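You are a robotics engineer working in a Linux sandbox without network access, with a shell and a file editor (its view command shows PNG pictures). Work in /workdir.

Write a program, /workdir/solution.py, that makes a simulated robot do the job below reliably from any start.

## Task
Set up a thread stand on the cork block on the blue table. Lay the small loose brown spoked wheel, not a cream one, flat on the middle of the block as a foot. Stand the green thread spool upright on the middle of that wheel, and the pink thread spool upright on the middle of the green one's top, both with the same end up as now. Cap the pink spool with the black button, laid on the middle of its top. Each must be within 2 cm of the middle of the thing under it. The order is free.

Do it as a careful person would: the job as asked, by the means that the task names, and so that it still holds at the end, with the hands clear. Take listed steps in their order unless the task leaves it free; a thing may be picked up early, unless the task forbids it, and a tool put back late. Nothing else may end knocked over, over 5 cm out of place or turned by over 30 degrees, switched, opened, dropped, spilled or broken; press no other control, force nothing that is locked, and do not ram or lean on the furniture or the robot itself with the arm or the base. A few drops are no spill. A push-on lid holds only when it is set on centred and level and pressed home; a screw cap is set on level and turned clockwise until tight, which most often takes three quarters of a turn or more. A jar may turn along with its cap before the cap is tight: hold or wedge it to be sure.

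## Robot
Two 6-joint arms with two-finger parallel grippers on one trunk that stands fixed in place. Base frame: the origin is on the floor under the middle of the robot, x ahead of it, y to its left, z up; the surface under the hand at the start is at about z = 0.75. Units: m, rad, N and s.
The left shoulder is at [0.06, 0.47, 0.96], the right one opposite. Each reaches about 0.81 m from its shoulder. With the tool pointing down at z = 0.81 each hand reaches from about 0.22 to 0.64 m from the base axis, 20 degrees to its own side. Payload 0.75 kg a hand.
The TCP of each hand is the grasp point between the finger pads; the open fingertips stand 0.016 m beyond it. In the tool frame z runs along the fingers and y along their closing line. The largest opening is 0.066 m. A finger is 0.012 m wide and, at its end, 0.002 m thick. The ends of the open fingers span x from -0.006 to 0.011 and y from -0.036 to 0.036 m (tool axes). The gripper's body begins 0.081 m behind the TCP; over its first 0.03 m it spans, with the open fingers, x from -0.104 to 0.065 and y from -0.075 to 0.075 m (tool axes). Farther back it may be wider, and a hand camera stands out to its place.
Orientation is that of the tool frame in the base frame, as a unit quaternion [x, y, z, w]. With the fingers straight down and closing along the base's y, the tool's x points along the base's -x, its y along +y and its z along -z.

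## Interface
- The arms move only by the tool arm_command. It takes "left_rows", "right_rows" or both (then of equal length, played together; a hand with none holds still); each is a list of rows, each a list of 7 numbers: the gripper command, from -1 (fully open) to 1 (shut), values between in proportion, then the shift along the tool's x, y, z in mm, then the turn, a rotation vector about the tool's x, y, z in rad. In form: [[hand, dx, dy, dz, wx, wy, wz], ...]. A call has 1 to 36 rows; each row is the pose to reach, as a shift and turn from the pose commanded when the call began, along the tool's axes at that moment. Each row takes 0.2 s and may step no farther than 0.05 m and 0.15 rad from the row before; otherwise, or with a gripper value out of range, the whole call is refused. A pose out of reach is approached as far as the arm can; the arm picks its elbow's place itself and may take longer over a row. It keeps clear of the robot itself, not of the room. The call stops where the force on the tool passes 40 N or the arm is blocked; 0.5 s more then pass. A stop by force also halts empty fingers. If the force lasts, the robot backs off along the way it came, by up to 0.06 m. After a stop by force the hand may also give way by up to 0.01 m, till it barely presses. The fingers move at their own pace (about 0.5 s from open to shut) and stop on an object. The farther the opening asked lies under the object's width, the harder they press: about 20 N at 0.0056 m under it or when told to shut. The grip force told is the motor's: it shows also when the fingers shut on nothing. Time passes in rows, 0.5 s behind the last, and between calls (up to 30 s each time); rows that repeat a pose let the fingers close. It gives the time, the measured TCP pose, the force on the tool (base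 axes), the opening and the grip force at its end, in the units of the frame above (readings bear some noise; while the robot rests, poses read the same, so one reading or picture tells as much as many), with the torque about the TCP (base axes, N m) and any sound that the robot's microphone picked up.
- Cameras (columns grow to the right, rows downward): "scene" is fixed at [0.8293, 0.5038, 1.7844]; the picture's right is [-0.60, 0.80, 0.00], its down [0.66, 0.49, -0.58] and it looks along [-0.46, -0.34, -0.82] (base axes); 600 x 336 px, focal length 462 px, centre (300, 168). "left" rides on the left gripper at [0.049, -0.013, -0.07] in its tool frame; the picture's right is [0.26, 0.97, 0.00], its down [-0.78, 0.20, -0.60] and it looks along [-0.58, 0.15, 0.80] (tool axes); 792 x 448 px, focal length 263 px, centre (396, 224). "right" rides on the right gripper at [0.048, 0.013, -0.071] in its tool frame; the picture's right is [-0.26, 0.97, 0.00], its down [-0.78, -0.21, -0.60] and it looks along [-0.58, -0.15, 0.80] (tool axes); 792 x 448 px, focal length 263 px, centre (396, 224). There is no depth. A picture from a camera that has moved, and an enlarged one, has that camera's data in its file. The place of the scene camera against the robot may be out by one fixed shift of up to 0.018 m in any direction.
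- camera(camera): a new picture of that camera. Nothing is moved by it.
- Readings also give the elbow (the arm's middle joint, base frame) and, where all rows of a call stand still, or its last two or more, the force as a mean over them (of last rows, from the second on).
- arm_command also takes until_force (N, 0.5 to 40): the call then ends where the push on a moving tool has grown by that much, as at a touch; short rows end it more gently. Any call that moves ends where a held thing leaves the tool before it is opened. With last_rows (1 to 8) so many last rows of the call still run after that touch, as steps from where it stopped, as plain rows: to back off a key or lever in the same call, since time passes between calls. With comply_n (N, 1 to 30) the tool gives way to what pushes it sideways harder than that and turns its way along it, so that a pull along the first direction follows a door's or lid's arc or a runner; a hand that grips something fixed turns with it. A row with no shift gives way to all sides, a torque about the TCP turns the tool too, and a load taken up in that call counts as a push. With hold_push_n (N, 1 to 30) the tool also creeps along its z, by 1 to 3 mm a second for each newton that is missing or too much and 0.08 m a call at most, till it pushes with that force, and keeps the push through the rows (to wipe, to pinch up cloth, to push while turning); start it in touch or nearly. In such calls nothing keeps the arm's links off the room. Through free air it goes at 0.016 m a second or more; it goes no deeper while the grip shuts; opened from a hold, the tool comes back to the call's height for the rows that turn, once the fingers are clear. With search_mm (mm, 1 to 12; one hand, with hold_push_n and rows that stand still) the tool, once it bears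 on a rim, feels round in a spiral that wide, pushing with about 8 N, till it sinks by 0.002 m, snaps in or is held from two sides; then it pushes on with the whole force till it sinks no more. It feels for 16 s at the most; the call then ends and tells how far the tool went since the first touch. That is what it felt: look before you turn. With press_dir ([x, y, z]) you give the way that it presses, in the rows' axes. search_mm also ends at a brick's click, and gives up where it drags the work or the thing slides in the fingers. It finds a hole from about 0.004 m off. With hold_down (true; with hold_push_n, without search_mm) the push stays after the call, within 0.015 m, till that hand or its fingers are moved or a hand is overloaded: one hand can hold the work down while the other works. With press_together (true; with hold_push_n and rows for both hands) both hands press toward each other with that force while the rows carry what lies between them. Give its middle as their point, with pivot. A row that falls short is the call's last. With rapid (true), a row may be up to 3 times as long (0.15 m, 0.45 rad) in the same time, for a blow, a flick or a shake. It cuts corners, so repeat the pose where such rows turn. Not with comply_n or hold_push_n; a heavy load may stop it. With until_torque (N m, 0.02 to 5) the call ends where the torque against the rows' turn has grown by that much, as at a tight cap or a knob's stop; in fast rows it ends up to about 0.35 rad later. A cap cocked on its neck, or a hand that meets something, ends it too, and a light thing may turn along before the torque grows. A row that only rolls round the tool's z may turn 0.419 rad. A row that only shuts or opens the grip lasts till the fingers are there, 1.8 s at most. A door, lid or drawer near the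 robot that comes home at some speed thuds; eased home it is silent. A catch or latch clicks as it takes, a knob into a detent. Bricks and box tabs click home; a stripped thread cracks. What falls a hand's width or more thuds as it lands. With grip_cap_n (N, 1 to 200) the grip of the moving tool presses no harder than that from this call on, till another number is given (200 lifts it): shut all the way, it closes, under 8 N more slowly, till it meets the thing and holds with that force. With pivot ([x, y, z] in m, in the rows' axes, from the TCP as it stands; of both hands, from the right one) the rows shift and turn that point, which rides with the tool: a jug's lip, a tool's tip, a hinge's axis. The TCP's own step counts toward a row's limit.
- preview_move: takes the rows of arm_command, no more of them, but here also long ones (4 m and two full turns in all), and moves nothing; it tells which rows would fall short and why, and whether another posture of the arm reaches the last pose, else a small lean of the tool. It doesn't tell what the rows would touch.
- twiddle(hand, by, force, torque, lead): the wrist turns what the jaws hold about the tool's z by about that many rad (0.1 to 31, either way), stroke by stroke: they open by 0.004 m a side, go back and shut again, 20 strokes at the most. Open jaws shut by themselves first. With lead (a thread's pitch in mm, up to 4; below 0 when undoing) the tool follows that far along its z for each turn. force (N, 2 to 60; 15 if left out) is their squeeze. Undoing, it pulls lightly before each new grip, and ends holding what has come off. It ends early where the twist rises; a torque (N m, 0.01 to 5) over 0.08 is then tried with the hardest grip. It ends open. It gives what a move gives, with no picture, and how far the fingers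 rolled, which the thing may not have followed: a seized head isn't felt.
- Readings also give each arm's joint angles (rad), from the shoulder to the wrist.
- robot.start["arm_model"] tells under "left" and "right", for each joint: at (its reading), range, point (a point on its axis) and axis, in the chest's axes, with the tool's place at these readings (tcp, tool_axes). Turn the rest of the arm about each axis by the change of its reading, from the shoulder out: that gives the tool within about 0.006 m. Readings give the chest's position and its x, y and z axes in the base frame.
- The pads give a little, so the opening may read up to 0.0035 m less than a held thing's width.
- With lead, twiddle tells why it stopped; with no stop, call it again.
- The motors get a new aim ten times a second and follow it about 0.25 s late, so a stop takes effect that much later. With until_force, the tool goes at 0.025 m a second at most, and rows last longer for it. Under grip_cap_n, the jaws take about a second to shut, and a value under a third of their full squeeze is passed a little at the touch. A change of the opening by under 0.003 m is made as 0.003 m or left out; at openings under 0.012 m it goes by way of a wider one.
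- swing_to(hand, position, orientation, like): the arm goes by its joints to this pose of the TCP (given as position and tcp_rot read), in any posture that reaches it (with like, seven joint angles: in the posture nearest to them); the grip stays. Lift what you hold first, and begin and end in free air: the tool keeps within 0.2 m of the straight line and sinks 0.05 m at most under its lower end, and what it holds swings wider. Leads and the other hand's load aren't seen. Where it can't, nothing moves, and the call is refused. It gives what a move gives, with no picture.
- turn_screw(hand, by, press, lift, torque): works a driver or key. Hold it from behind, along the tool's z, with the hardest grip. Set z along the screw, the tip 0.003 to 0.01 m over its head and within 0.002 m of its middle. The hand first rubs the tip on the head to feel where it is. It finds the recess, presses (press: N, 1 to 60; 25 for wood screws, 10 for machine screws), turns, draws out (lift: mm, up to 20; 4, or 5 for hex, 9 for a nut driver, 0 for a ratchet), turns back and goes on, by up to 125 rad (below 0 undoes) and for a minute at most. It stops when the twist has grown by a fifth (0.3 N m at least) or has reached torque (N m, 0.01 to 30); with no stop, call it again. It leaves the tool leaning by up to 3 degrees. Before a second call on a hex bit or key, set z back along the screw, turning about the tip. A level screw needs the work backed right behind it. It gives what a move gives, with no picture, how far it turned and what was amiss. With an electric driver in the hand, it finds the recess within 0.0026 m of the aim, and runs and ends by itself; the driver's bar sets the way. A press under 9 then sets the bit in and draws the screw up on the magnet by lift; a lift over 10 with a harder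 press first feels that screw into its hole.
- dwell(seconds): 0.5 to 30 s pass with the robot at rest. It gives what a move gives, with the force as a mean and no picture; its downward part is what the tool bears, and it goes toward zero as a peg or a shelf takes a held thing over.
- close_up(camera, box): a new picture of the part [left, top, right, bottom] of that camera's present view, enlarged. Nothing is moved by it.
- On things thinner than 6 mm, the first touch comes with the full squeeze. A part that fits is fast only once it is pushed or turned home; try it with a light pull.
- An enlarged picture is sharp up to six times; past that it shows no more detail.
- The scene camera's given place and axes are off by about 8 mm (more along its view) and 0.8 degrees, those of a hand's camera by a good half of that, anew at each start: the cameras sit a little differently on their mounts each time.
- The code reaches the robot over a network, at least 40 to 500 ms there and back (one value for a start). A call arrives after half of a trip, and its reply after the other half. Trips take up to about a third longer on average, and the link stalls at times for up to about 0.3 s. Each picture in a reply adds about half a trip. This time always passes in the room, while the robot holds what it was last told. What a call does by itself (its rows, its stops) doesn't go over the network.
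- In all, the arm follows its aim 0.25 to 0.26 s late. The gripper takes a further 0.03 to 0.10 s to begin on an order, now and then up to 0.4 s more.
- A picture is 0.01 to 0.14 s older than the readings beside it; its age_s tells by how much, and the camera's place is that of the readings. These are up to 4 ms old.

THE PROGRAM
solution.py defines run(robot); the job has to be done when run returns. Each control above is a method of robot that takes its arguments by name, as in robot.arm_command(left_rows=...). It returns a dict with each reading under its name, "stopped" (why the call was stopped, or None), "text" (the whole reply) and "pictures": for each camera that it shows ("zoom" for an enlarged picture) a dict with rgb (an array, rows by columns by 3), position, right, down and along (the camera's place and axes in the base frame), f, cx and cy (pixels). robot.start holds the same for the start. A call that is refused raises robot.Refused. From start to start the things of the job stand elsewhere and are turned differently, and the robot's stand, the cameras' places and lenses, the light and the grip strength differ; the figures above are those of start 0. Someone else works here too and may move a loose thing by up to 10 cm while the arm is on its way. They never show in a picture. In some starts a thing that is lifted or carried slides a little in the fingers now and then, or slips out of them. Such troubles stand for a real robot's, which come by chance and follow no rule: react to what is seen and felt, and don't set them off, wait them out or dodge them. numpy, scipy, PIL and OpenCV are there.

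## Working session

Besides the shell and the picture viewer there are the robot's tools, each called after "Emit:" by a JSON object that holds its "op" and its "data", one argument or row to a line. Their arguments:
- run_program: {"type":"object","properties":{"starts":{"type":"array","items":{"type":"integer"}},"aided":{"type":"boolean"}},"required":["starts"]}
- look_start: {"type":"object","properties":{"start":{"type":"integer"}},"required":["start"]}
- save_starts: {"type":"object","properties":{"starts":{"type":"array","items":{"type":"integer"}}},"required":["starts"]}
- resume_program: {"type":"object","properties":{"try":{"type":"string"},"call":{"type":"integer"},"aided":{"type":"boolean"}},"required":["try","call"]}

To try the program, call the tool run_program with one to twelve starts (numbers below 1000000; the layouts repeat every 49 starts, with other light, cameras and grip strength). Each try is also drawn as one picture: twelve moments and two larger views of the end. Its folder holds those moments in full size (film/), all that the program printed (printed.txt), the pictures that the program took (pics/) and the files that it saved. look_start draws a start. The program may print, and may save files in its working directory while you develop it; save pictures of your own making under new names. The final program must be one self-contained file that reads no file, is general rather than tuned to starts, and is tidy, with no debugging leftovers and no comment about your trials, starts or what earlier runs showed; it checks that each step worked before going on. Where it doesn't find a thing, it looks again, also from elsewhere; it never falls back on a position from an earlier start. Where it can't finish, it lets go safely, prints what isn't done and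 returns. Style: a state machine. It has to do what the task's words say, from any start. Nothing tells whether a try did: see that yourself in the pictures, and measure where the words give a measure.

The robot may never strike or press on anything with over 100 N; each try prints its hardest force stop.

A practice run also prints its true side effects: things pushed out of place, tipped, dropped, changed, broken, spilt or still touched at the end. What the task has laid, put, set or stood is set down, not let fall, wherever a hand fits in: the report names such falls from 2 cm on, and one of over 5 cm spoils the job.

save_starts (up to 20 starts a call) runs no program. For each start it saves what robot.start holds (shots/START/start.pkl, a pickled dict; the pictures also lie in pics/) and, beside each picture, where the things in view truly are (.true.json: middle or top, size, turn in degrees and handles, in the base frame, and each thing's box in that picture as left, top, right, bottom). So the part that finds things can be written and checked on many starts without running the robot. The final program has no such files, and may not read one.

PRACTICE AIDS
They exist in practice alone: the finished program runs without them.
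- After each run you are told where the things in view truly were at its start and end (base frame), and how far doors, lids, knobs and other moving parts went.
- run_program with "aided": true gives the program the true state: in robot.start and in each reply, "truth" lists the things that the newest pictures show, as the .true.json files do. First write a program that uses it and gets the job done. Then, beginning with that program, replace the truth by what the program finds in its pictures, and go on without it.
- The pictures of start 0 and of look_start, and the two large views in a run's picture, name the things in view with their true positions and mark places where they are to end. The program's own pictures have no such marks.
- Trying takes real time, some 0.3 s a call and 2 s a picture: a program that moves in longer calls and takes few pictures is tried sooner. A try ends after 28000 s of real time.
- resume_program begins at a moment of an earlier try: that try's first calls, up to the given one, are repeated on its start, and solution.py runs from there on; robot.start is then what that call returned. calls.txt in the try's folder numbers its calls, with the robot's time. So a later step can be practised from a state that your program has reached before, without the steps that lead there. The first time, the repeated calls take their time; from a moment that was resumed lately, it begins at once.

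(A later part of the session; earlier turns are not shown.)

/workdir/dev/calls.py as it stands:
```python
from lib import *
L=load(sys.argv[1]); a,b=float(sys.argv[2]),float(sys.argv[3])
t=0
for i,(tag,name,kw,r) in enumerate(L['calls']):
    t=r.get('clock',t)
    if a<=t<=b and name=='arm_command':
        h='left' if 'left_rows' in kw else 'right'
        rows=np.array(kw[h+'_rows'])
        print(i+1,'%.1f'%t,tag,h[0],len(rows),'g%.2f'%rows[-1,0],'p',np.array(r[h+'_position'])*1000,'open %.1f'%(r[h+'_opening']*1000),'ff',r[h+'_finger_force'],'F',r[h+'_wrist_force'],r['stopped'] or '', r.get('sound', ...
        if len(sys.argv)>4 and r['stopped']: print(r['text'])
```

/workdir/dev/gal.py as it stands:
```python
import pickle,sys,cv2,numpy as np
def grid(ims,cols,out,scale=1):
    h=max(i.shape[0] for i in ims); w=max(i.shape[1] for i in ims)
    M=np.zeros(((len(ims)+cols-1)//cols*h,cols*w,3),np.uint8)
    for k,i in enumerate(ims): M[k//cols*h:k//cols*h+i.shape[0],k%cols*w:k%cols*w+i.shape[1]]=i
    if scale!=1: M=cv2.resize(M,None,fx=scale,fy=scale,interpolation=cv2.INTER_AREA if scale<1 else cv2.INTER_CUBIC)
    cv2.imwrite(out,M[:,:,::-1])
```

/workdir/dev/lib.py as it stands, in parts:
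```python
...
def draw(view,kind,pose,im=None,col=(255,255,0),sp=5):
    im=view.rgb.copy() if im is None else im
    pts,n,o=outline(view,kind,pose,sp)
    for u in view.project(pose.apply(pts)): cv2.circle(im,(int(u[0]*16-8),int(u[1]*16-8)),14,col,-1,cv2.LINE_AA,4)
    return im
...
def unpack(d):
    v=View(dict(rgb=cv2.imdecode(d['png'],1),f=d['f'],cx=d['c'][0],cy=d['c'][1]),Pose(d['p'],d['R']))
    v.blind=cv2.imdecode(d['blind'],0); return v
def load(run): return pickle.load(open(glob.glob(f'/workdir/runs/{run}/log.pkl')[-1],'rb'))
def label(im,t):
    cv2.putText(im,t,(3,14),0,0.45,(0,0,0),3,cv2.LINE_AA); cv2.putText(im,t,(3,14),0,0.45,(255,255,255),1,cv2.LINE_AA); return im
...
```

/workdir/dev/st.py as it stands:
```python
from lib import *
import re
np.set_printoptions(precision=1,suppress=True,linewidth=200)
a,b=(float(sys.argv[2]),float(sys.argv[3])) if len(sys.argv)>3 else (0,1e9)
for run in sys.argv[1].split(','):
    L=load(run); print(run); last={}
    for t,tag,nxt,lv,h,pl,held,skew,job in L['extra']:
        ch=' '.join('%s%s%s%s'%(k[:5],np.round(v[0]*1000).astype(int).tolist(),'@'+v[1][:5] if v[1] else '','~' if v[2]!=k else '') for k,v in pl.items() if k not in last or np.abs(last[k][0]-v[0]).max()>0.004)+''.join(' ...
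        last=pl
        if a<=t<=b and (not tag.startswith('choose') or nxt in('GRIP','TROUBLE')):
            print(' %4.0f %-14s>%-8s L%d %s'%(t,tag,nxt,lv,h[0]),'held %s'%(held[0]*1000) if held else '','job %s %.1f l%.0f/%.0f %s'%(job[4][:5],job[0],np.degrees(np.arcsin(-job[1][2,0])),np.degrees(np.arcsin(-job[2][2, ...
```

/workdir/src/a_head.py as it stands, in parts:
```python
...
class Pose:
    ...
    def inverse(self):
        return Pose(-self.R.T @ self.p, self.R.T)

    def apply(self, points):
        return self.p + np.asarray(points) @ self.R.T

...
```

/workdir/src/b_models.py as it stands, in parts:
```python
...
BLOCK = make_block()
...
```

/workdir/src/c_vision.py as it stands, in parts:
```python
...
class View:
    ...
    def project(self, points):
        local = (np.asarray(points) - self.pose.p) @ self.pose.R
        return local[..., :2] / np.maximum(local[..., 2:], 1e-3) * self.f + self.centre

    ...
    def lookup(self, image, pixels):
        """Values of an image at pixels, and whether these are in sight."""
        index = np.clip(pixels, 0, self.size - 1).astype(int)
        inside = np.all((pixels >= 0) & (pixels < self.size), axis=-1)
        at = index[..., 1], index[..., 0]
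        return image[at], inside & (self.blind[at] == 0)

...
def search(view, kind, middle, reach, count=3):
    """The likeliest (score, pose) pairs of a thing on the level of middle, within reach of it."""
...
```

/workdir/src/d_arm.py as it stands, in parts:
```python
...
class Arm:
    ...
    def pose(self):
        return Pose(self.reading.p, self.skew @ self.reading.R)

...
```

Emit:
{"op": "run_program", "data": {
  "starts": [2,5,8,9,12,13]
}}

```text
start 2: the program ran to its end; ended at 769 s after 414 calls; force stops 0; side effects: none; picture: runs/009_start2/film.png
truly, at the start (base frame, m): spare wheel middle [0.299, -0.1, 0.751], turned 134.0 degrees; sanding block middle [0.397, 0.165, 0.765], turned -128.0 degrees; thread spool middle [0.25, 0.055, 0.771], turned -68.0 degrees; thread spool middle [0.4, -0.084, 0.771], turned 103.0 degrees; button middle [0.533, 0.027, 0.752], turned 128.0 degrees; front bumper middle [0.436, 0.262, 0.751], turned 33.0 degrees; rear bumper middle [0.429, 0.302, 0.751], turned -4.0 degrees; axle bar middle [0.497, 0.257, 0.751], turned -35.0 degrees; hub disc middle [0.475, 0.294, 0.751], turned -87.0 degrees; hub disc middle [0.426, 0.332, 0.751], turned 20.0 degrees; nose panel middle [0.511, 0.284, 0.751], turned -56.0 degrees; side panel middle [0.421, 0.407, 0.807], turned 63.0 degrees; dashboard middle [0.442, 0.359, 0.751], turned -64.0 degrees; spoked wheel middle [0.556, 0.228, 0.751], turned 51.0 degrees; seat side middle [0.543, 0.294, 0.751], turned -23.0 degrees; console rib middle [0.46, 0.374, 0.751], turned -54.0 degrees
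truly, at the end (base frame, m): spare wheel middle [0.399, 0.165, 0.781], turned -155.0 degrees; sanding block middle [0.396, 0.169, 0.765], turned -128.0 degrees; thread spool middle [0.307, 0.295, 0.771], turned 4.0 degrees; thread spool middle [0.519, 0.084, 0.771], turned 118.0 degrees; button middle [0.519, 0.084, 0.795], turned 133.0 degrees; side panel middle [0.421, 0.407, 0.807], turned 63.0 degrees; windscreen frame middle [0.4, 0.427, 0.789], turned 153.0 degrees; wing mirror middle [0.337, 0.463, 0.751], turned 85.0 degrees; spent plywood sheet middle [0.244, 0.562, 0.751], turned 52.0 degrees; boot lid middle [0.389, 0.501, 0.757], turned -29.0 degrees; bonnet middle [0.396, 0.492, 0.76], turned -44.0 degrees; steering wheel middle [0.413, 0.419, 0.771], turned 153.0 degrees; bulkhead middle [0.431, 0.428, 0.78], turned 153.0 degrees; steering column middle [0.418, 0.427, 0.771], turned 63.0 degrees; belly plate middle [0.388, 0.491, 0.751], turned -33.0 degrees; roof panel middle [0.396, 0.497, 0.754], turned -13.0 degrees
Off the middle: brown wheel 6.0 mm
Off the middle: brown wheel 6.0 mm, green spool 2.1 mm
GRIP: the pink spool is no longer where it was
Off the middle: brown wheel 6.0 mm, green spool 2.2 mm
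INSPECT: the cork block is not where it was
INSPECT: the cork block is not where it was
Off the middle: brown wheel 2.0 mm, green spool 2.2 mm, pink spool 5.0 mm
INSPECT: the cork block is not where it was
INSPECT: the cork block is not where it was
INSPECT: the cork block is not where it was
Off the middle: brown wheel 8.3 mm, green spool 2.2 mm, pink spool 13.8 mm, black button 1.0 mm
GRIP: the black button is not in the fingers
INSPECT: the cork block is not where it was
INSPECT: the cork block is not where it was
INSPECT: the cork block is not where it was
Off the middle: brown wheel 16.0 mm, green spool 2.2 mm, pink spool 21.3 mm, black button 0.5 mm
GRIP: the black button is not in the fingers
INSPECT: the cork block is not where it was
Off the middle: brown wheel 21.7 mm, green spool 2.2 mm, pink spool 27.5 mm, black button 0.4 mm
GRIP: the black button is not in the fingers
INSPECT: the cork block is not where it was
INSPECT: the cork block is not where it was
INSPECT: the cork block is not where it was
Off the middle: brown wheel 30.6 mm, green spool 2.2 mm, pink spool 36.9 mm
SIGHT: the pink spool is not where it was
Off the middle: brown wheel 30.6 mm, green spool 2.2 mm, pink spool 36.7 mm
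SIGHT: the pink spool is not where it was
Off the middle: brown wheel 30.6 mm, green spool 2.2 mm, pink spool 36.4 mm
Off the middle: brown wheel 30.6 mm, green spool 38.0 mm
Off the middle: brown wheel 4.9 mm
GRIP: the green spool is no longer where it was
Off the middle: brown wheel 5.8 mm
GRIP: the green spool is no longer where it was
Not done. Not in place: green spool, pink spool, black button

start 5: the program ran to its end; ended at 441 s after 241 calls; force stops 1, the hardest at 40 N; side effects: none; picture: runs/009_start5/film.png
truly, at the start (base frame, m): spare wheel middle [0.303, 0.026, 0.751], turned 174.0 degrees; sanding block middle [0.52, -0.021, 0.765], turned 60.0 degrees; thread spool middle [0.54, 0.096, 0.771], turned -179.0 degrees; thread spool middle [0.342, -0.09, 0.771], turned -17.0 degrees; button middle [0.52, -0.152, 0.752], turned -151.0 degrees; button middle [0.5, -0.227, 0.752], turned -90.0 degrees; display base middle [0.655, -0.155, 0.756], turned -90.0 degrees
truly, at the end (base frame, m): spare wheel middle [0.52, -0.018, 0.781], turned 139.0 degrees; sanding block middle [0.52, -0.021, 0.765], turned 61.0 degrees; thread spool middle [0.521, -0.017, 0.804], turned 171.0 degrees; thread spool middle [0.521, -0.016, 0.847], turned -11.0 degrees; button middle [0.521, -0.016, 0.871], turned -144.0 degrees; kitchen scale tare button middle [0.634, -0.585, 0.909], slid to -0.0 (shut 0.0, open 0.002); button middle [0.5, -0.227, 0.752], turned -90.0 degrees
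truly, parts that move: kitchen scale tare button slides from 0 (shut) to 2 (open) mm: -0 at the start, -0 to -0 on the way, -0 at the end
Off the middle: brown wheel 2.3 mm
Off the middle: brown wheel 2.5 mm, green spool 2.3 mm
Off the middle: brown wheel 2.5 mm, green spool 1.5 mm, pink spool 0.8 mm
GRIP: the black button is no longer where it was
Off the middle: brown wheel 2.5 mm, green spool 1.5 mm, pink spool 1.8 mm
SET_DOWN: the right arm was stopped: stopped in row 5 (right hand): the force on the tool passed its limit at 40 N (the readings are from after the stop); the commanded pose is now the measured one
Off the middle: brown wheel 2.5 mm, green spool 1.7 mm, pink spool 0.8 mm, black button 0.7 mm
The thread stand is built.

start 8: the program ran to its end; ended at 323 s after 178 calls; force stops 0; side effects: none; picture: runs/009_start8/film.png
truly, at the start (base frame, m): spare wheel middle [0.34, -0.079, 0.751], turned 8.0 degrees; sanding block middle [0.526, 0.02, 0.765], turned -1.0 degrees; thread spool middle [0.358, 0.176, 0.771], turned -14.0 degrees; thread spool middle [0.389, -0.075, 0.771], turned 76.0 degrees; button middle [0.535, -0.091, 0.752], turned 71.0 degrees; button middle [0.5, -0.209, 0.752], turned -90.0 degrees
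truly, at the end (base frame, m): spare wheel middle [0.527, 0.021, 0.781], turned -2.0 degrees; sanding block middle [0.526, 0.02, 0.765], turned -1.0 degrees; thread spool middle [0.527, 0.021, 0.804], turned -44.0 degrees; thread spool middle [0.526, 0.02, 0.847], turned 91.0 degrees; button middle [0.526, 0.021, 0.87], turned 68.0 degrees; kitchen scale tare button middle [0.634, -0.585, 0.909], slid to -0.0 (shut 0.0, open 0.002)
truly, parts that move: kitchen scale tare button slides from 0 (shut) to 2 (open) mm: -0 at the start, -0 to -0 on the way, -0 at the end
Off the middle: brown wheel 0.6 mm
Off the middle: brown wheel 0.6 mm, green spool 0.5 mm
Off the middle: brown wheel 0.6 mm, green spool 0.7 mm, pink spool 1.6 mm
Off the middle: brown wheel 0.6 mm, green spool 1.5 mm, pink spool 1.9 mm, black button 1.0 mm
The thread stand is built.

start 9: the program ran to its end; ended at 1083 s after 585 calls; force stops 0; side effects: none; picture: runs/009_start9/film.png
truly, at the start (base frame, m): spare wheel middle [0.226, 0.094, 0.751], turned 40.0 degrees; sanding block middle [0.306, 0.0, 0.765], turned -90.0 degrees; thread spool middle [0.264, 0.231, 0.771], turned -15.0 degrees; thread spool middle [0.245, -0.038, 0.771], turned 14.0 degrees; button middle [0.424, -0.069, 0.752], turned 125.0 degrees; front bumper middle [0.543, 0.327, 0.751], turned -12.0 degrees; rear bumper middle [0.567, 0.36, 0.751], turned -49.0 degrees; axle bar middle [0.583, 0.28, 0.751], turned -80.0 degrees; hub disc middle [0.594, 0.322, 0.751], turned -132.0 degrees; hub disc middle [0.586, 0.383, 0.751], turned -25.0 degrees; side panel middle [0.635, 0.44, 0.807], turned 18.0 degrees; nose panel middle [0.612, 0.29, 0.751], turned -101.0 degrees; dashboard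 middle [0.616, 0.391, 0.751], turned -109.0 degrees; spoked wheel middle [0.604, 0.218, 0.751], turned 6.0 degrees; seat side middle [0.642, 0.274, 0.751], turned -68.0 degrees; console rib middle [0.64, 0.39, 0.751], turned -99.0 degrees
truly, at the end (base frame, m): spare wheel middle [0.304, -0.002, 0.781], turned -144.0 degrees; sanding block middle [0.303, -0.002, 0.765], turned -88.0 degrees; thread spool middle [0.305, -0.003, 0.804], turned -39.0 degrees; thread spool middle [0.305, -0.003, 0.847], turned 110.0 degrees; button middle [0.305, -0.003, 0.87], turned 140.0 degrees; kitchen scale tare button middle [0.534, -0.685, 0.909], slid to -0.0 (shut 0.0, open 0.002); button middle [0.296, -0.23, 0.752], turned -90.0 degrees; kitchen scale middle [0.62, -0.63, 0.899], turned -90.0 degrees; front bumper middle [0.543, 0.327, 0.751], turned -12.0 degrees; rear bumper middle [0.567, 0.36, 0.751], turned -49.0 degrees; side panel middle [0.635, 0.44, 0.807], turned 18.0 degrees; hub disc middle [0.586, 0.383, 0.751], turned -25.0 degrees
truly, parts that move: kitchen scale tare button slides from 0 (shut) to 2 (open) mm: -0 at the start, -0 to -0 on the way, -0 at the end
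CARRY: the left arm was stopped: stopped in row 18 (left hand): the held thing left the tool; the commanded pose is now the measured one
CARRY: the left arm was stopped: stopped in row 20 (left hand): the held thing left the tool; the commanded pose is now the measured one
Off the middle: brown wheel 26.8 mm
Off the middle: brown wheel 0.5 mm
GRIP: the green spool is no longer where it was
Off the middle: brown wheel 1.0 mm
SET_DOWN: the brown wheel is no longer where it was
SET_DOWN: the brown wheel is no longer where it was
SET_DOWN: the brown wheel is no longer where it was
SET_DOWN: the brown wheel is no longer where it was
SET_DOWN: the brown wheel is no longer where it was
SET_DOWN: the brown wheel is no longer where it was
SET_DOWN: the brown wheel is no longer where it was
SET_DOWN: the brown wheel is no longer where it was
SET_DOWN: the brown wheel is no longer where it was
SET_DOWN: the brown wheel is no longer where it was
SET_DOWN: the brown wheel is no longer where it was
Off the middle: brown wheel 1.0 mm, green spool 1.1 mm
Off the middle: brown wheel 1.0 mm, green spool 1.0 mm, pink spool 0.7 mm
Off the middle: brown wheel 1.0 mm, green spool 1.5 mm, pink spool 1.4 mm, black button 0.6 mm
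The thread stand is built.

start 12: the program ran to its end; ended at 283 s after 171 calls; force stops 0; side effects: none; picture: runs/009_start12/film.png
truly, at the start (base frame, m): spare wheel middle [0.288, 0.238, 0.751], turned -132.0 degrees; sanding block middle [0.387, 0.196, 0.765], turned -135.0 degrees; thread spool middle [0.257, 0.298, 0.771], turned -139.0 degrees; thread spool middle [0.218, -0.013, 0.771], turned 137.0 degrees; button middle [0.414, 0.129, 0.752], turned 79.0 degrees; spoked wheel middle [0.273, 0.51, 0.751], turned 51.0 degrees; wood chip middle [0.18, 0.496, 0.751], turned -57.0 degrees; spoked wheel middle [0.307, 0.546, 0.751], turned 55.0 degrees; axle bar middle [0.214, 0.54, 0.751], turned -35.0 degrees; button middle [0.474, 0.021, 0.752], turned -45.0 degrees; floor plate middle [0.28, 0.564, 0.754], turned -78.0 degrees; nose panel middle [0.228, 0.567, 0.751], turned -56.0 degrees; seat side middle [0.26, 0.577, 0.751], turned -23.0 degrees; spoked wheel middle [0.332, 0.573, 0.751], turned 1.0 degrees; spoked wheel middle [0.303, 0.587, 0.751], turned 39.0 degrees; front bumper middle [0.153, 0.545, 0.751], turned 33.0 degrees
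truly, at the end (base frame, m): spare wheel middle [0.386, 0.196, 0.781], turned -143.0 degrees; sanding block middle [0.387, 0.196, 0.765], turned -135.0 degrees; thread spool middle [0.387, 0.196, 0.804], turned -93.0 degrees; thread spool middle [0.387, 0.196, 0.847], turned 165.0 degrees; button middle [0.386, 0.196, 0.87], turned 158.0 degrees; spoked wheel middle [0.273, 0.51, 0.751], turned 51.0 degrees; axle bar middle [0.214, 0.54, 0.751], turned -35.0 degrees; floor plate middle [0.28, 0.564, 0.754], turned -78.0 degrees; spoked wheel middle [0.307, 0.546, 0.751], turned 55.0 degrees; nose panel middle [0.228, 0.567, 0.751], turned -56.0 degrees; seat side middle [0.26, 0.577, 0.751], turned -23.0 degrees; spoked wheel middle [0.303, 0.587, 0.751], turned 39.0 degrees; spoked wheel middle [0.332, 0.573, 0.751], turned 1.0 degrees; hub disc middle [0.193, 0.577, 0.751], turned -87.0 degrees; front bumper middle [0.153, 0.545, 0.751], turned 33.0 degrees; cross brace middle [0.289, 0.63, 0.753], turned -60.0 degrees
Off the middle: brown wheel 0.4 mm
Off the middle: brown wheel 0.4 mm, green spool 0.9 mm
GRIP: the pink spool is no longer where it was
Off the middle: brown wheel 0.4 mm, green spool 0.3 mm
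Off the middle: brown wheel 0.4 mm, green spool 0.9 mm, pink spool 0.9 mm
Off the middle: brown wheel 0.4 mm, green spool 1.3 mm, pink spool 0.2 mm, black button 0.4 mm
The thread stand is built.

start 13: the program ran to its end; ended at 345 s after 181 calls; force stops 0; side effects: none; picture: runs/009_start13/film.png
truly, at the start (base frame, m): spare wheel middle [0.249, -0.062, 0.751], turned 12.0 degrees; sanding block middle [0.516, 0.054, 0.765], turned 173.0 degrees; thread spool middle [0.422, 0.177, 0.771], turned -100.0 degrees; thread spool middle [0.342, -0.003, 0.771], turned -68.0 degrees; button middle [0.487, -0.018, 0.752], turned -17.0 degrees; button middle [0.4, -0.194, 0.752], turned -90.0 degrees; front bumper middle [0.543, 0.227, 0.751], turned -12.0 degrees; rear bumper middle [0.567, 0.26, 0.751], turned -49.0 degrees; axle bar middle [0.583, 0.18, 0.751], turned -80.0 degrees; hub disc middle [0.594, 0.222, 0.751], turned -132.0 degrees; hub disc middle [0.586, 0.283, 0.751], turned -25.0 degrees; side panel middle [0.635, 0.34, 0.807], turned 18.0 degrees; nose panel middle [0.612, 0.19, 0.751], turned -101.0 degrees; plywood sheet middle [0.625, -0.135, 0.751], turned -8.0 degrees; spoked wheel middle [0.604, 0.118, 0.751], turned 6.0 degrees; dashboard middle [0.616, 0.291, 0.751], turned -109.0 degrees
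truly, at the end (base frame, m): spare wheel middle [0.52, 0.044, 0.781], turned 114.0 degrees; sanding block middle [0.517, 0.054, 0.765], turned 173.0 degrees; thread spool middle [0.522, 0.043, 0.804], turned -88.0 degrees; thread spool middle [0.521, 0.044, 0.847], turned -51.0 degrees; button middle [0.522, 0.044, 0.871], turned -16.0 degrees; button middle [0.4, -0.194, 0.752], turned -90.0 degrees; display base middle [0.555, -0.355, 0.756], turned -90.0 degrees
truly, parts that move: kitchen scale tare button slides from 0 (shut) to 2 (open) mm: -0 at the start, -0 to -0 on the way, -0 at the end
Off the middle: brown wheel 10.7 mm
Off the middle: brown wheel 10.7 mm, green spool 5.3 mm
Off the middle: brown wheel 10.7 mm, green spool 3.6 mm, pink spool 3.3 mm
Off the middle: brown wheel 10.7 mm, green spool 2.0 mm, pink spool 1.1 mm, black button 0.9 mm
The thread stand is built.
```

```bash
cd /workdir/dev && python st.py 009_start2 0 330 | cut -c1-200; cat > blk.py <<'EOF'
from lib import *
import re
ims=[]
for run in sys.argv[1].split(','):
  L=load(run)
  for i,f in enumerate(L['fits']):
    t=f"{i} {f['tag']} | {f['kind']}"
    if re.search(sys.argv[2],t) and 'png' in f['view'] and f['kind']=='cork block':
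        v=unpack(f['view']); im=v.rgb.copy(); im[v.blind>0]=im[v.blind>0]*0.7+[50,0,0]
        draw(v,BLOCK,Pose(*f['guess']),im,(255,0,255),9); draw(v,BLOCK,Pose(*f['pose']),im)
        print(t,'q%.2f'%f['q'],f['pose'][0]*1000,'sd',np.sqrt(np.diag(f['doubt']))[:3]*1000)
        ims.append(label(cv2.resize(im[:340,100:692],None,fx=0.66,fy=0.66,interpolation=cv2.INTER_AREA),f"{run[4:]} {i} {f['tag'][:26]} q{f['q']:.2f}"))
grid(ims[:16],4,'/workdir/view/m0.png')
EOF
python blk.py 009_start2,009_start13 "set_down"; python blk.py 009_start2 "^([0-9]|[0-9][0-9]) (inspect|find)" | head -20;  python blk.py 009_start2,009_start13 "set_down|^([0-9]|[0-9][0-9]) (inspect|find)" >/dev/null
```

```text
009_start2
   16 prepare       >CHOOSE   L1 l   cork [416, 160, 750] brown[320, -99, 750] green[272, 53, 750] pink [419, -84, 750] black[549, 25, 750]
   29 inspect brown >CHOOSE   L1 l   cork [398, 164, 751] brown[302, -95, 751] green[254, 57, 751] pink [401, -80, 751] black[531, 29, 751]
   35 sight brown   >CHOOSE   L1 l   brown[299, -101, 751] pink [399, -86, 751]
   35 choose brown  >GRIP     L1 l  job brown 4.2 l15/15  
   58 grip brown    >CARRY    L1 l held [ 8.4  0.1 17.2]   -brown
   67 carry brown   >SET_DOWN L1 l held [ 8.4  0.  17. ]  
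   78 set_down brown>RELEASE  L1 l held [ 8.3  0.1 17.3]  
   82 release brown >CHOOSE   L2 l   brown[400, 159, 781]@cork 
   88 inspect brown >CHOOSE   L2 l   
   93 sight green   >CHOOSE   L2 l   green[249, 54, 751]
   93 choose green  >GRIP     L2 l  job green 0.5 l15/15  
  114 grip green    >CARRY    L2 l held [10.3 -0.4 41.4]   -green
  122 carry green   >SET_DOWN L2 l held [11.5 -0.7 41.8]  
  134 set_down green>RELEASE  L2 l held [11.4 -0.7 41.8]  
  138 release green >CHOOSE   L3 l   green[399, 160, 784]@brown
  143 inspect green >CHOOSE   L3 l   
  149 sight pink    >CHOOSE   L3 l   
  149 choose pink   >GRIP     L3 l  job pink  1.7 l27/27  
  158 grip pink     >TROUBLE  L3 l   
  162 recover pink  >CHOOSE   L3 l   
  167 inspect pink  >CHOOSE   L3 l   
  173 sight pink    >CHOOSE   L3 l   pink [439, -23, 750]
  177 sight pink    >CHOOSE   L3 l   black[532, 25, 750]
  177 choose pink   >GRIP     L3 l  job pink  0.8 l21/21  
  197 grip pink     >CARRY    L3 l held [12.1  0.  37.6]   -pink 
  205 carry pink    >SET_DOWN L3 l held [12.1  0.1 37.5]  
  216 set_down pink >RELEASE  L3 l held [12.1  0.1 37.5]  
  221 release pink  >CHOOSE   L4 l   pink [401, 160, 826]@green
  226 inspect pink  >TROUBLE  L0 l    -cork 
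  228 recover pink  >CHOOSE   L0 l   
  242 find pink     >CHOOSE   L4 l   cork [400, 162, 750]
  248 inspect pink  >TROUBLE  L0 l    -cork 
  250 recover pink  >CHOOSE   L0 l   
  256 find pink     >CHOOSE   L4 l   cork [400, 164, 750]
  263 inspect pink  >CHOOSE   L4 l   cork [395, 166, 750] brown[394, 164, 780]@cork  green[396, 163, 783]@brown
  268 sight black   >CHOOSE   L4 l   
  268 choose black  >GRIP     L4 l  job black 4.4 l21/21  
  304 grip black    >CARRY    L4 l held [10.5  0.2 16.2]   -black
  312 carry black   >SET_DOWN L4 l held [10.5  0.1 16.1]  
  322 set_down black>RELEASE  L4 l held [10.7  0.1 15.8]  
  328 release black >CHOOSE   L5 l   black[401, 160, 870]@pink 
19 set_down brown | cork block q0.81 [399.5  160.07 749.56] sd [0.3  0.26 0.54]
22 set_down brown | cork block q0.72 [399.94 160.08 749.39] sd [0.29 0.29 0.58]
24 set_down brown | cork block q0.72 [400.06 159.8  749.46] sd [0.29 0.29 0.61]
18 set_down brown | cork block q0.54 [518.1   50.66 737.12] sd [0.39 0.73 0.97]
19 set_down brown | cork block q0.30 [528.69  54.63 739.79] sd [0.63 0.74 1.31]
21 set_down brown | cork block q0.66 [517.29  49.2  737.73] sd [0.33 0.77 0.92]
22 set_down brown | cork block q0.36 [523.69  54.24 737.41] sd [1.06 0.8  1.31]
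24 set_down brown | cork block q0.59 [517.19  50.11 737.84] sd [0.48 0.75 0.91]
25 set_down brown | cork block q0.35 [523.26  54.84 738.31] sd [0.98 0.79 1.41]
7 inspect brown | cork block q0.61 [399.06 165.42 750.93] sd [0.78 0.69 1.09]
25 inspect brown | cork block q0.60 [394.61 166.6  750.6 ] sd [0.88 0.73 1.19]
46 inspect green | cork block q0.57 [394.37 166.42 750.9 ] sd [0.95 0.82 1.26]
53 inspect pink | cork block q0.56 [394.12 165.94 750.13] sd [0.96 0.76 1.21]
74 inspect pink | cork block q0.51 [394.46 165.44 750.94] sd [0.94 0.8  1.21]
75 inspect pink | cork block q0.20 [425.34 196.76 745.17] sd [3.85 3.49 6.18]
76 inspect pink | cork block q0.14 [365.17 127.41 748.08] sd [3.82 2.77 5.65]
77 find pink | cork block q0.54 [393.45 169.78 748.87] sd [0.82 1.38 1.91]
78 find pink | cork block q0.41 [ 388.02 -210.31  749.14] sd [ 5.68 28.11 11.75]
79 find pink | cork block q0.35 [ 378.98 -268.22  750.52] sd [ 4.89 26.06 11.53]
80 find pink | cork block q0.80 [402.34 163.32 748.1 ] sd [1.2  1.09 2.91]
81 inspect pink | cork block q0.52 [395.21 164.91 750.74] sd [0.91 0.78 1.2 ]
82 inspect pink | cork block q0.15 [423.77 200.31 747.85] sd [4.34 3.95 6.69]
83 inspect pink | cork block q0.15 [368.49 132.83 750.93] sd [5.6  2.89 7.19]
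84 find pink | cork block q0.82 [400.44 163.94 749.46] sd [1.06 1.16 2.86]
85 inspect pink | cork block q0.57 [394.31 165.33 750.53] sd [0.92 0.81 1.27]
```

View /workdir/view/m0.png

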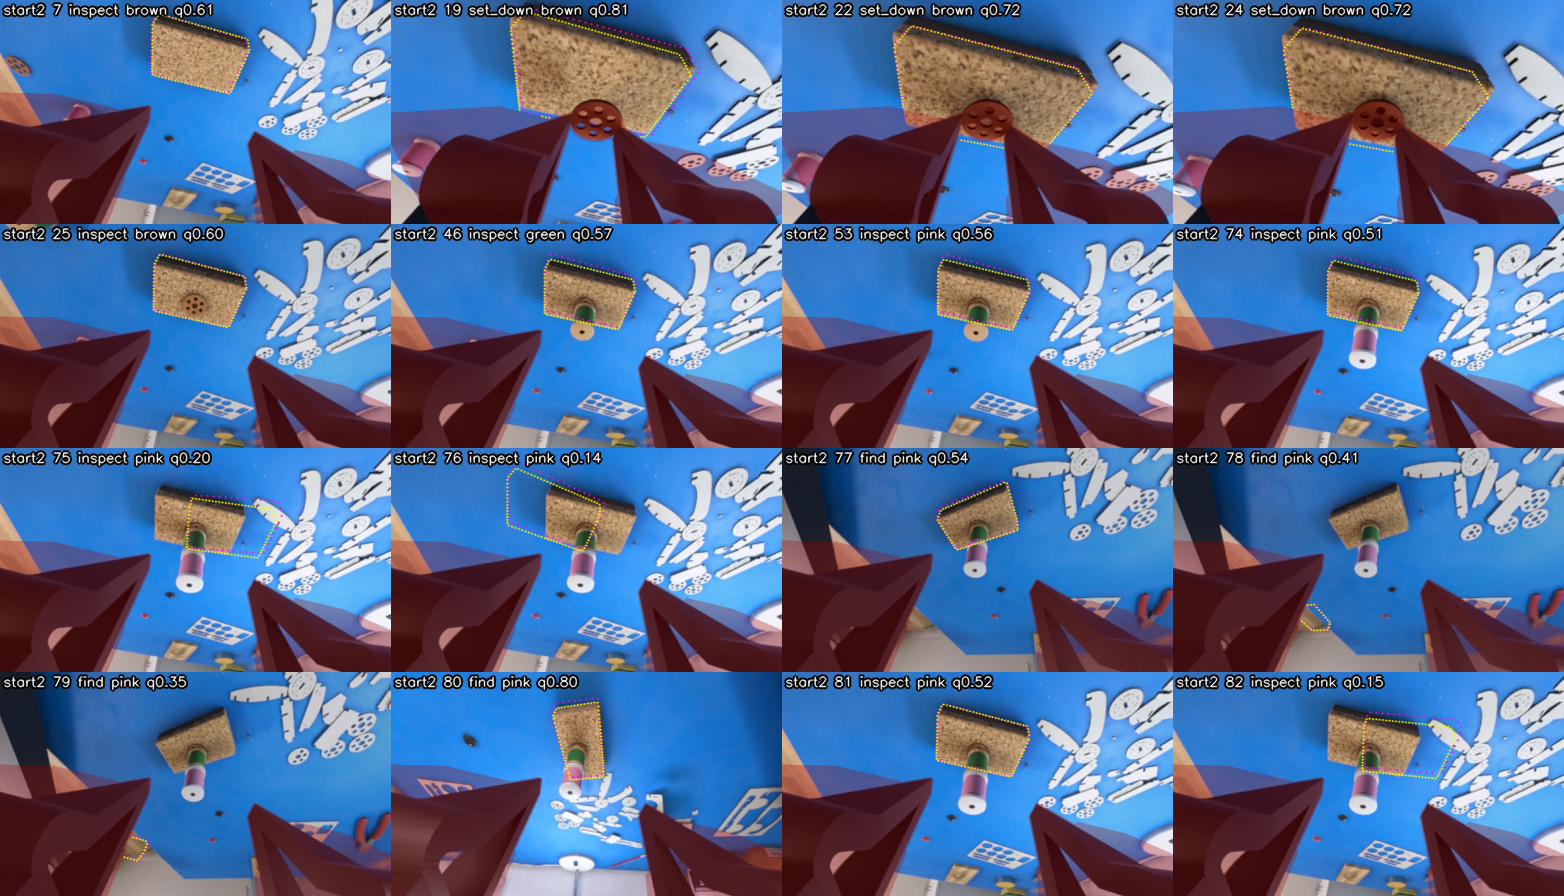

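```bash
cd /workdir/dev && python - <<'EOF'
from lib import *
np.set_printoptions(precision=0,suppress=True,linewidth=200)
ims=[]
for run,i in (('009_start2',25),('009_start2',22),('009_start13',18),('009_start13',24),('009_start5',None),('009_start9',None)):
    L=load(run)
    f=L['fits'][i] if i else [f for f in L['fits'] if f['kind']=='cork block' and f['tag'].startswith('set_d')][-1]
    v=unpack(f['view']); P=Pose(*f['pose'])
    im=v.rgb.copy(); draw(v,BLOCK,P,im); ims.append(im[:300,130:660])
    c=P.inverse().apply(v.pose.p)
    for face in ([0,np.sign(c[1])*.031],[np.sign(c[0])*.055,0]):
        pts=np.array([[*face,z] for z in np.linspace(0.034,-0.014,9)])
        print(run,i,[tuple(int(x) for x in c_) for c_ in v.lookup(v.smooth,v.project(P.apply(pts)))[0]])
grid(ims,3,'/workdir/view/m0.png')
EOF
```

```text
009_start2 25 [(126, 93, 63), (75, 60, 52), (58, 49, 46), (39, 31, 31), (33, 29, 31), (22, 34, 53), (13, 51, 91), (16, 60, 109), (19, 68, 124)]
009_start2 25 [(28, 75, 130), (88, 94, 121), (160, 131, 117), (183, 146, 117), (182, 145, 108), (177, 141, 106), (133, 100, 71), (162, 127, 93), (181, 145, 107)]
009_start2 22 [(140, 105, 72), (181, 146, 107), (166, 133, 96), (102, 81, 64), (66, 58, 56), (63, 48, 39), (37, 34, 37), (34, 31, 35), (26, 28, 39)]
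009_start2 22 [(27, 118, 208), (85, 109, 158), (137, 95, 61), (172, 133, 94), (135, 96, 60), (165, 129, 91), (155, 117, 80), (153, 114, 78), (173, 137, 98)]
009_start13 18 [(154, 133, 96), (132, 112, 77), (164, 146, 111), (135, 112, 78), (142, 118, 79), (164, 145, 108), (154, 138, 104), (137, 122, 89), (117, 100, 71)]
009_start13 18 [(145, 126, 93), (147, 128, 94), (150, 131, 96), (147, 127, 92), (136, 116, 82), (123, 100, 69), (120, 97, 66), (128, 104, 71), (129, 105, 71)]
009_start13 24 [(183, 160, 116), (163, 141, 102), (197, 178, 137), (157, 129, 88), (177, 150, 104), (188, 167, 126), (180, 160, 120), (164, 145, 107), (134, 113, 80)]
009_start13 24 [(131, 106, 74), (127, 102, 71), (137, 114, 79), (164, 141, 102), (162, 139, 101), (157, 132, 94), (152, 122, 83), (150, 120, 80), (146, 115, 76)]
009_start5 None [(158, 118, 89), (142, 106, 87), (132, 101, 89), (119, 112, 132), (121, 112, 131), (107, 109, 137), (86, 104, 148), (48, 99, 162), (44, 94, 155)]
009_start5 None [(149, 113, 81), (219, 182, 143), (215, 174, 131), (226, 183, 135), (232, 190, 142), (222, 176, 125), (204, 159, 106), (188, 146, 95), (191, 148, 98)]
009_start9 None [(105, 77, 56), (91, 68, 49), (80, 57, 41), (71, 46, 33), (56, 37, 26), (86, 62, 44), (52, 35, 25), (48, 34, 31), (53, 37, 28)]
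009_start9 None [(34, 82, 146), (65, 83, 124), (152, 114, 76), (170, 127, 84), (135, 98, 66), (149, 113, 75), (170, 132, 90), (182, 144, 104), (184, 148, 108)]
```

View /workdir/view/m0.png

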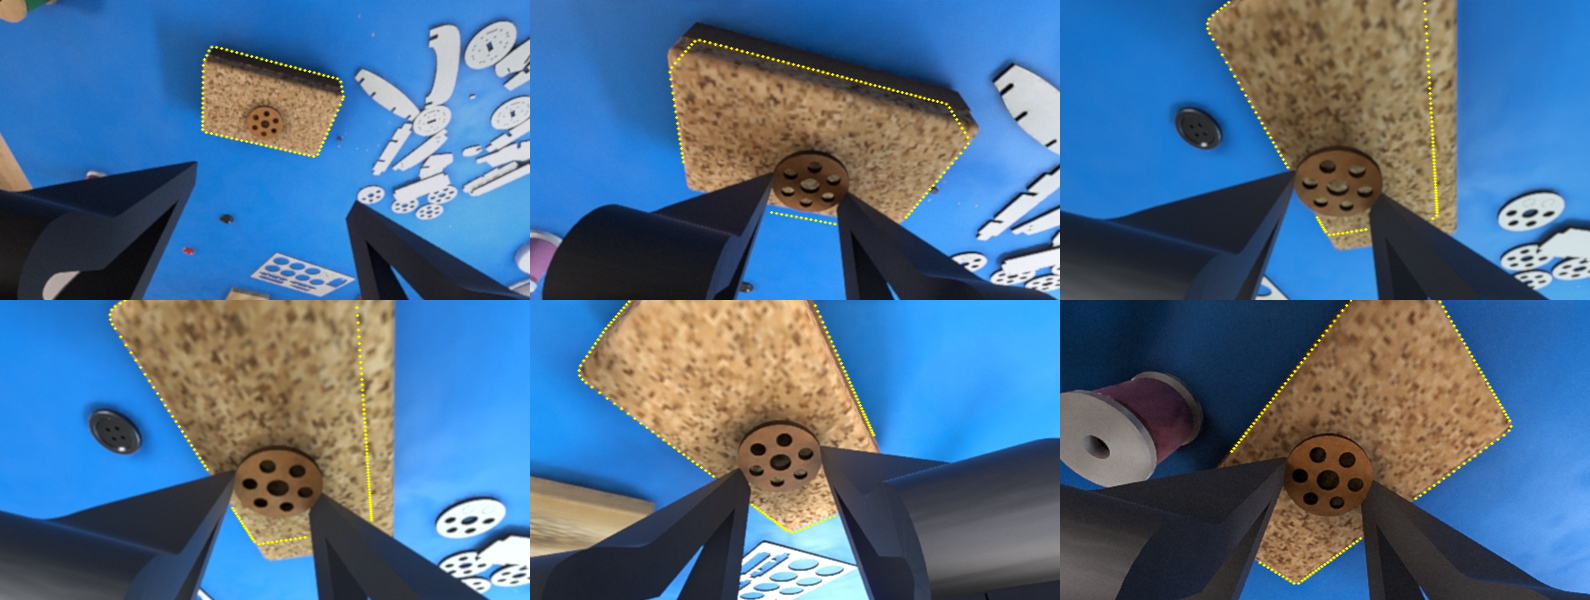

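```bash
cd /workdir/dev && python st.py 009_start5 300 450 | cut -c1-170; python calls.py 009_start5 385 425 | cut -c1-150;  python st.py 009_start9 0 420 | cut -c1-170; python st.py 009_start12 | grep -A4 TROUB | cut -c1-170; python show.py 009_start5 "set_down black" 6 250
```

```text
009_start5
  326 grip black    >CARRY    L4 r held [ 9.3 -0.1 16.5]   -black
  334 carry black   >SET_DOWN L4 r held [ 9.4  0.  16.2]  
  336 set_down black>TROUBLE  L4 r held [ 9.4  0.  16.2]  
  336 recover black >CARRY    L4 r held [ 9.4  0.  16.2]  
  340 carry black   >SET_DOWN L4 r held [ 9.3 -0.1 16.3]  
  358 set_down black>RELEASE  L4 r held [ 9.3 -0.1 16.3]  
  362 release black >CHOOSE   L4 r   black[441, -94, 750]
  368 sight black   >CHOOSE   L4 r   
  368 choose black  >GRIP     L4 r  job black 5.3 l21/21  
  401 grip black    >CARRY    L4 r held [ 8.5 -0.  16.9]   -black
  409 carry black   >SET_DOWN L4 r held [ 8.6  0.  16.7]  
  425 set_down black>RELEASE  L4 r held [ 8.6 -0.  16.6]  
  430 release black >CHOOSE   L5 r   black[519, -14, 869]@pink 
  432 inspect black >CHOOSE   L5 r   
  441 finish black  >ENDED    L5 r   
207 386.0 grip black r 8 g-0.07 p [443.4 -92.1 767.2] open 35.1 ff 0.0 F [-3.2, -1.7, -1.4]  
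209 388.5 grip black r 7 g-0.07 p [441.1 -93.8 768.4] open 35.1 ff 0.0 F [1.0, 1.5, -3.6]  
211 390.9 grip black r 7 g-0.07 p [441.9 -91.3 767.1] open 35.1 ff 0.1 F [2.9, 3.3, -1.0]  
213 393.5 grip black r 7 g-0.07 p [441.2 -93.1 770.2] open 35.1 ff 0.1 F [1.1, 1.6, -2.8]  
215 396.3 grip black r 8 g-0.07 p [442.7 -92.8 766.9] open 35.1 ff 0.1 F [-5.9, -5.3, 0.1]  
217 398.3 grip black r 4 g1.00 p [442.8 -92.2 767.1] open 20.4 ff 28.2 F [-4.2, -4.6, 0.2]  
219 401.4 grip black r 9 g1.00 p [443.6 -91.7 789. ] open 20.4 ff 27.9 F [1.8, 1.2, -0.3]  
221 405.2 carry black r 13 g1.00 p [444.  -92.3 911.4] open 20.4 ff 27.7 F [-0.7, 0.5, -1.3]  
222 409.2 carry black r 16 g1.00 p [516.6 -12.5 913.9] open 20.4 ff 28.1 F [-15.0, -14.8, -4.3]  
224 411.7 set_down black r 7 g1.00 p [519.5 -13.4 906.9] open 20.4 ff 27.8 F [-13.5, -13.6, -5.5]  
227 415.2 set_down black r 10 g1.00 p [520.6 -14.  892.7] open 20.4 ff 28.5 F [19.5, 19.2, 3.6]  
230 418.1 set_down black r 7 g1.00 p [520.5 -13.6 887.9] open 20.4 ff 28.0 F [14.4, 14.5, 0.0]  
233 421.0 set_down black r 6 g1.00 p [520.1 -13.8 887.6] open 20.4 ff 27.6 F [13.9, 14.0, 1.5]  
234 422.9 set_down black r 6 g1.00 p [520.9 -13.8 887.6] open 20.4 ff 28.1 F [-6.9, -7.0, -4.5]  
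235 424.8 set_down black r 6 g1.00 p [520.5 -12.7 885.6] open 20.4 ff 27.6 F [20.6, 20.2, 4.4]  
009_start9
   16 prepare       >CHOOSE   L1 l   cork [311, -8, 750] brown[231, 88, 750] green[272, 226, 750] pink [249, -47, 750] black[429, -79, 750]
   30 inspect brown >CHOOSE   L1 l   cork [307, -4, 751] brown[228, 92, 751] green[268, 231, 751] pink [246, -42, 751] black[426, -74, 751]
   35 sight brown   >CHOOSE   L1 l   brown[223, 93, 751]
   35 choose brown  >GRIP     L1 l  job brown 3.1 l15/15  
   62 grip brown    >CARRY    L1 l held [ 6.3  0.2 17.2]   -brown
   69 carry brown   >TROUBLE  L1 l held [ 6.3  0.2 17.2]  
   76 recover brown >CHOOSE   L1 l   
   80 inspect brown >CHOOSE   L1 l   
   85 find brown    >CHOOSE   L1 l   brown[252, 39, 750]
   90 sight brown   >CHOOSE   L1 l   pink [239, -37, 750]
   90 choose brown  >GRIP     L1 l  job brown 3.4 l8/8  
  118 grip brown    >CARRY    L1 l held [ 4.5 -0.  17.1]   -brown
  125 carry brown   >TROUBLE  L1 l held [ 4.5 -0.  17.1]  
  132 recover brown >CHOOSE   L1 l   
  135 inspect brown >CHOOSE   L1 l   brown[288, 19, 779]@cork 
  139 sight brown   >CHOOSE   L1 l   
  139 choose brown  >GRIP     L1 l  job brown 0.0 l-0/-0  
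  163 grip brown    >CARRY    L1 l held [ 5.4  0.1 16.7]   -brown
  168 carry brown   >SET_DOWN L1 l held [ 5.4  0.1 16.7]  
  179 set_down brown>RELEASE  L1 l held [ 5.4  0.1 16.7]  
  184 release brown >CHOOSE   L2 l   brown[304, -2, 779]@cork 
  190 inspect brown >CHOOSE   L2 l   cork [301, -3, 749]
  197 sight green   >CHOOSE   L2 l   green[256, 233, 749]
  197 choose green  >GRIP     L2 l  job green 0.2 l8/8  
  206 grip green    >TROUBLE  L2 l   
  211 recover green >CHOOSE   L2 l   
  216 inspect green >CHOOSE   L2 l   cork [296, -2, 749] brown[297, -3, 779]@cork 
  222 sight green   >CHOOSE   L2 l   green[340, 216, 749]
  226 sight green   >CHOOSE   L2 l   green[347, 219, 749]
  226 choose green  >GRIP     L2 l  job green 0.0 l8/8  
  250 grip green    >CARRY    L2 l held [ 4.7  0.  39.9]   -green
  257 carry green   >SET_DOWN L2 l held [ 4.8  0.1 40. ]  
  259 set_down green>TROUBLE  L2 l held [ 4.8  0.1 39.9]  
  259 recover green >CARRY    L2 l held [ 4.8  0.1 39.9]  
  265 carry green   >SET_DOWN L2 l held [ 4.7  0.  39.9]  
  278 set_down green>RELEASE  L2 l held [ 4.7  0.  39.9]  
  283 release green >CHOOSE   L2 l   green[353, 219, 749]
  289 sight green   >CHOOSE   L2 l   
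  289 choose green  >GRIP     L2 l  job green 0.0 l8/8  
  309 grip green    >CARRY    L2 l held [ 7.   0.9 39.6]   -green
  317 carry green   >SET_DOWN L2 l held [ 7.   1.  39.7]  
  319 set_down green>TROUBLE  L2 l held [ 7.   1.  39.7]  
  319 recover green >CARRY    L2 l held [ 7.   1.  39.7]  
  324 carry green   >SET_DOWN L2 l held [ 7.   1.  39.6]  
  338 set_down green>RELEASE  L2 l held [ 7.   1.  39.6]  
  343 release green >CHOOSE   L2 l   green[355, 215, 749]
  349 sight green   >CHOOSE   L2 l   
  349 choose green  >GRIP     L2 l  job green 0.0 l8/8  
  369 grip green    >CARRY    L2 l held [ 8.   2.  39.4]   -green
  377 carry green   >SET_DOWN L2 l held [ 8.1  2.1 39.5]  
  379 set_down green>TROUBLE  L2 l held [ 8.   2.1 39.5]  
  379 recover green >CARRY    L2 l held [ 8.   2.1 39.5]  
  385 carry green   >SET_DOWN L2 l held [ 8.   2.1 39.4]  
  398 set_down green>RELEASE  L2 l held [ 8.   2.1 39.4]  
  403 release green >CHOOSE   L2 l   green[358, 211, 749]
  409 sight green   >CHOOSE   L2 l   
  409 choose green  >GRIP     L2 l  job green 0.0 l8/8  
  149 grip pink     >TROUBLE  L3 l   
  154 recover pink  >CHOOSE   L3 l   
  159 inspect pink  >CHOOSE   L3 l   
  165 sight pink    >CHOOSE   L3 l   pink [270, -31, 751]
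  169 sight pink    >CHOOSE   L3 l   
6
```

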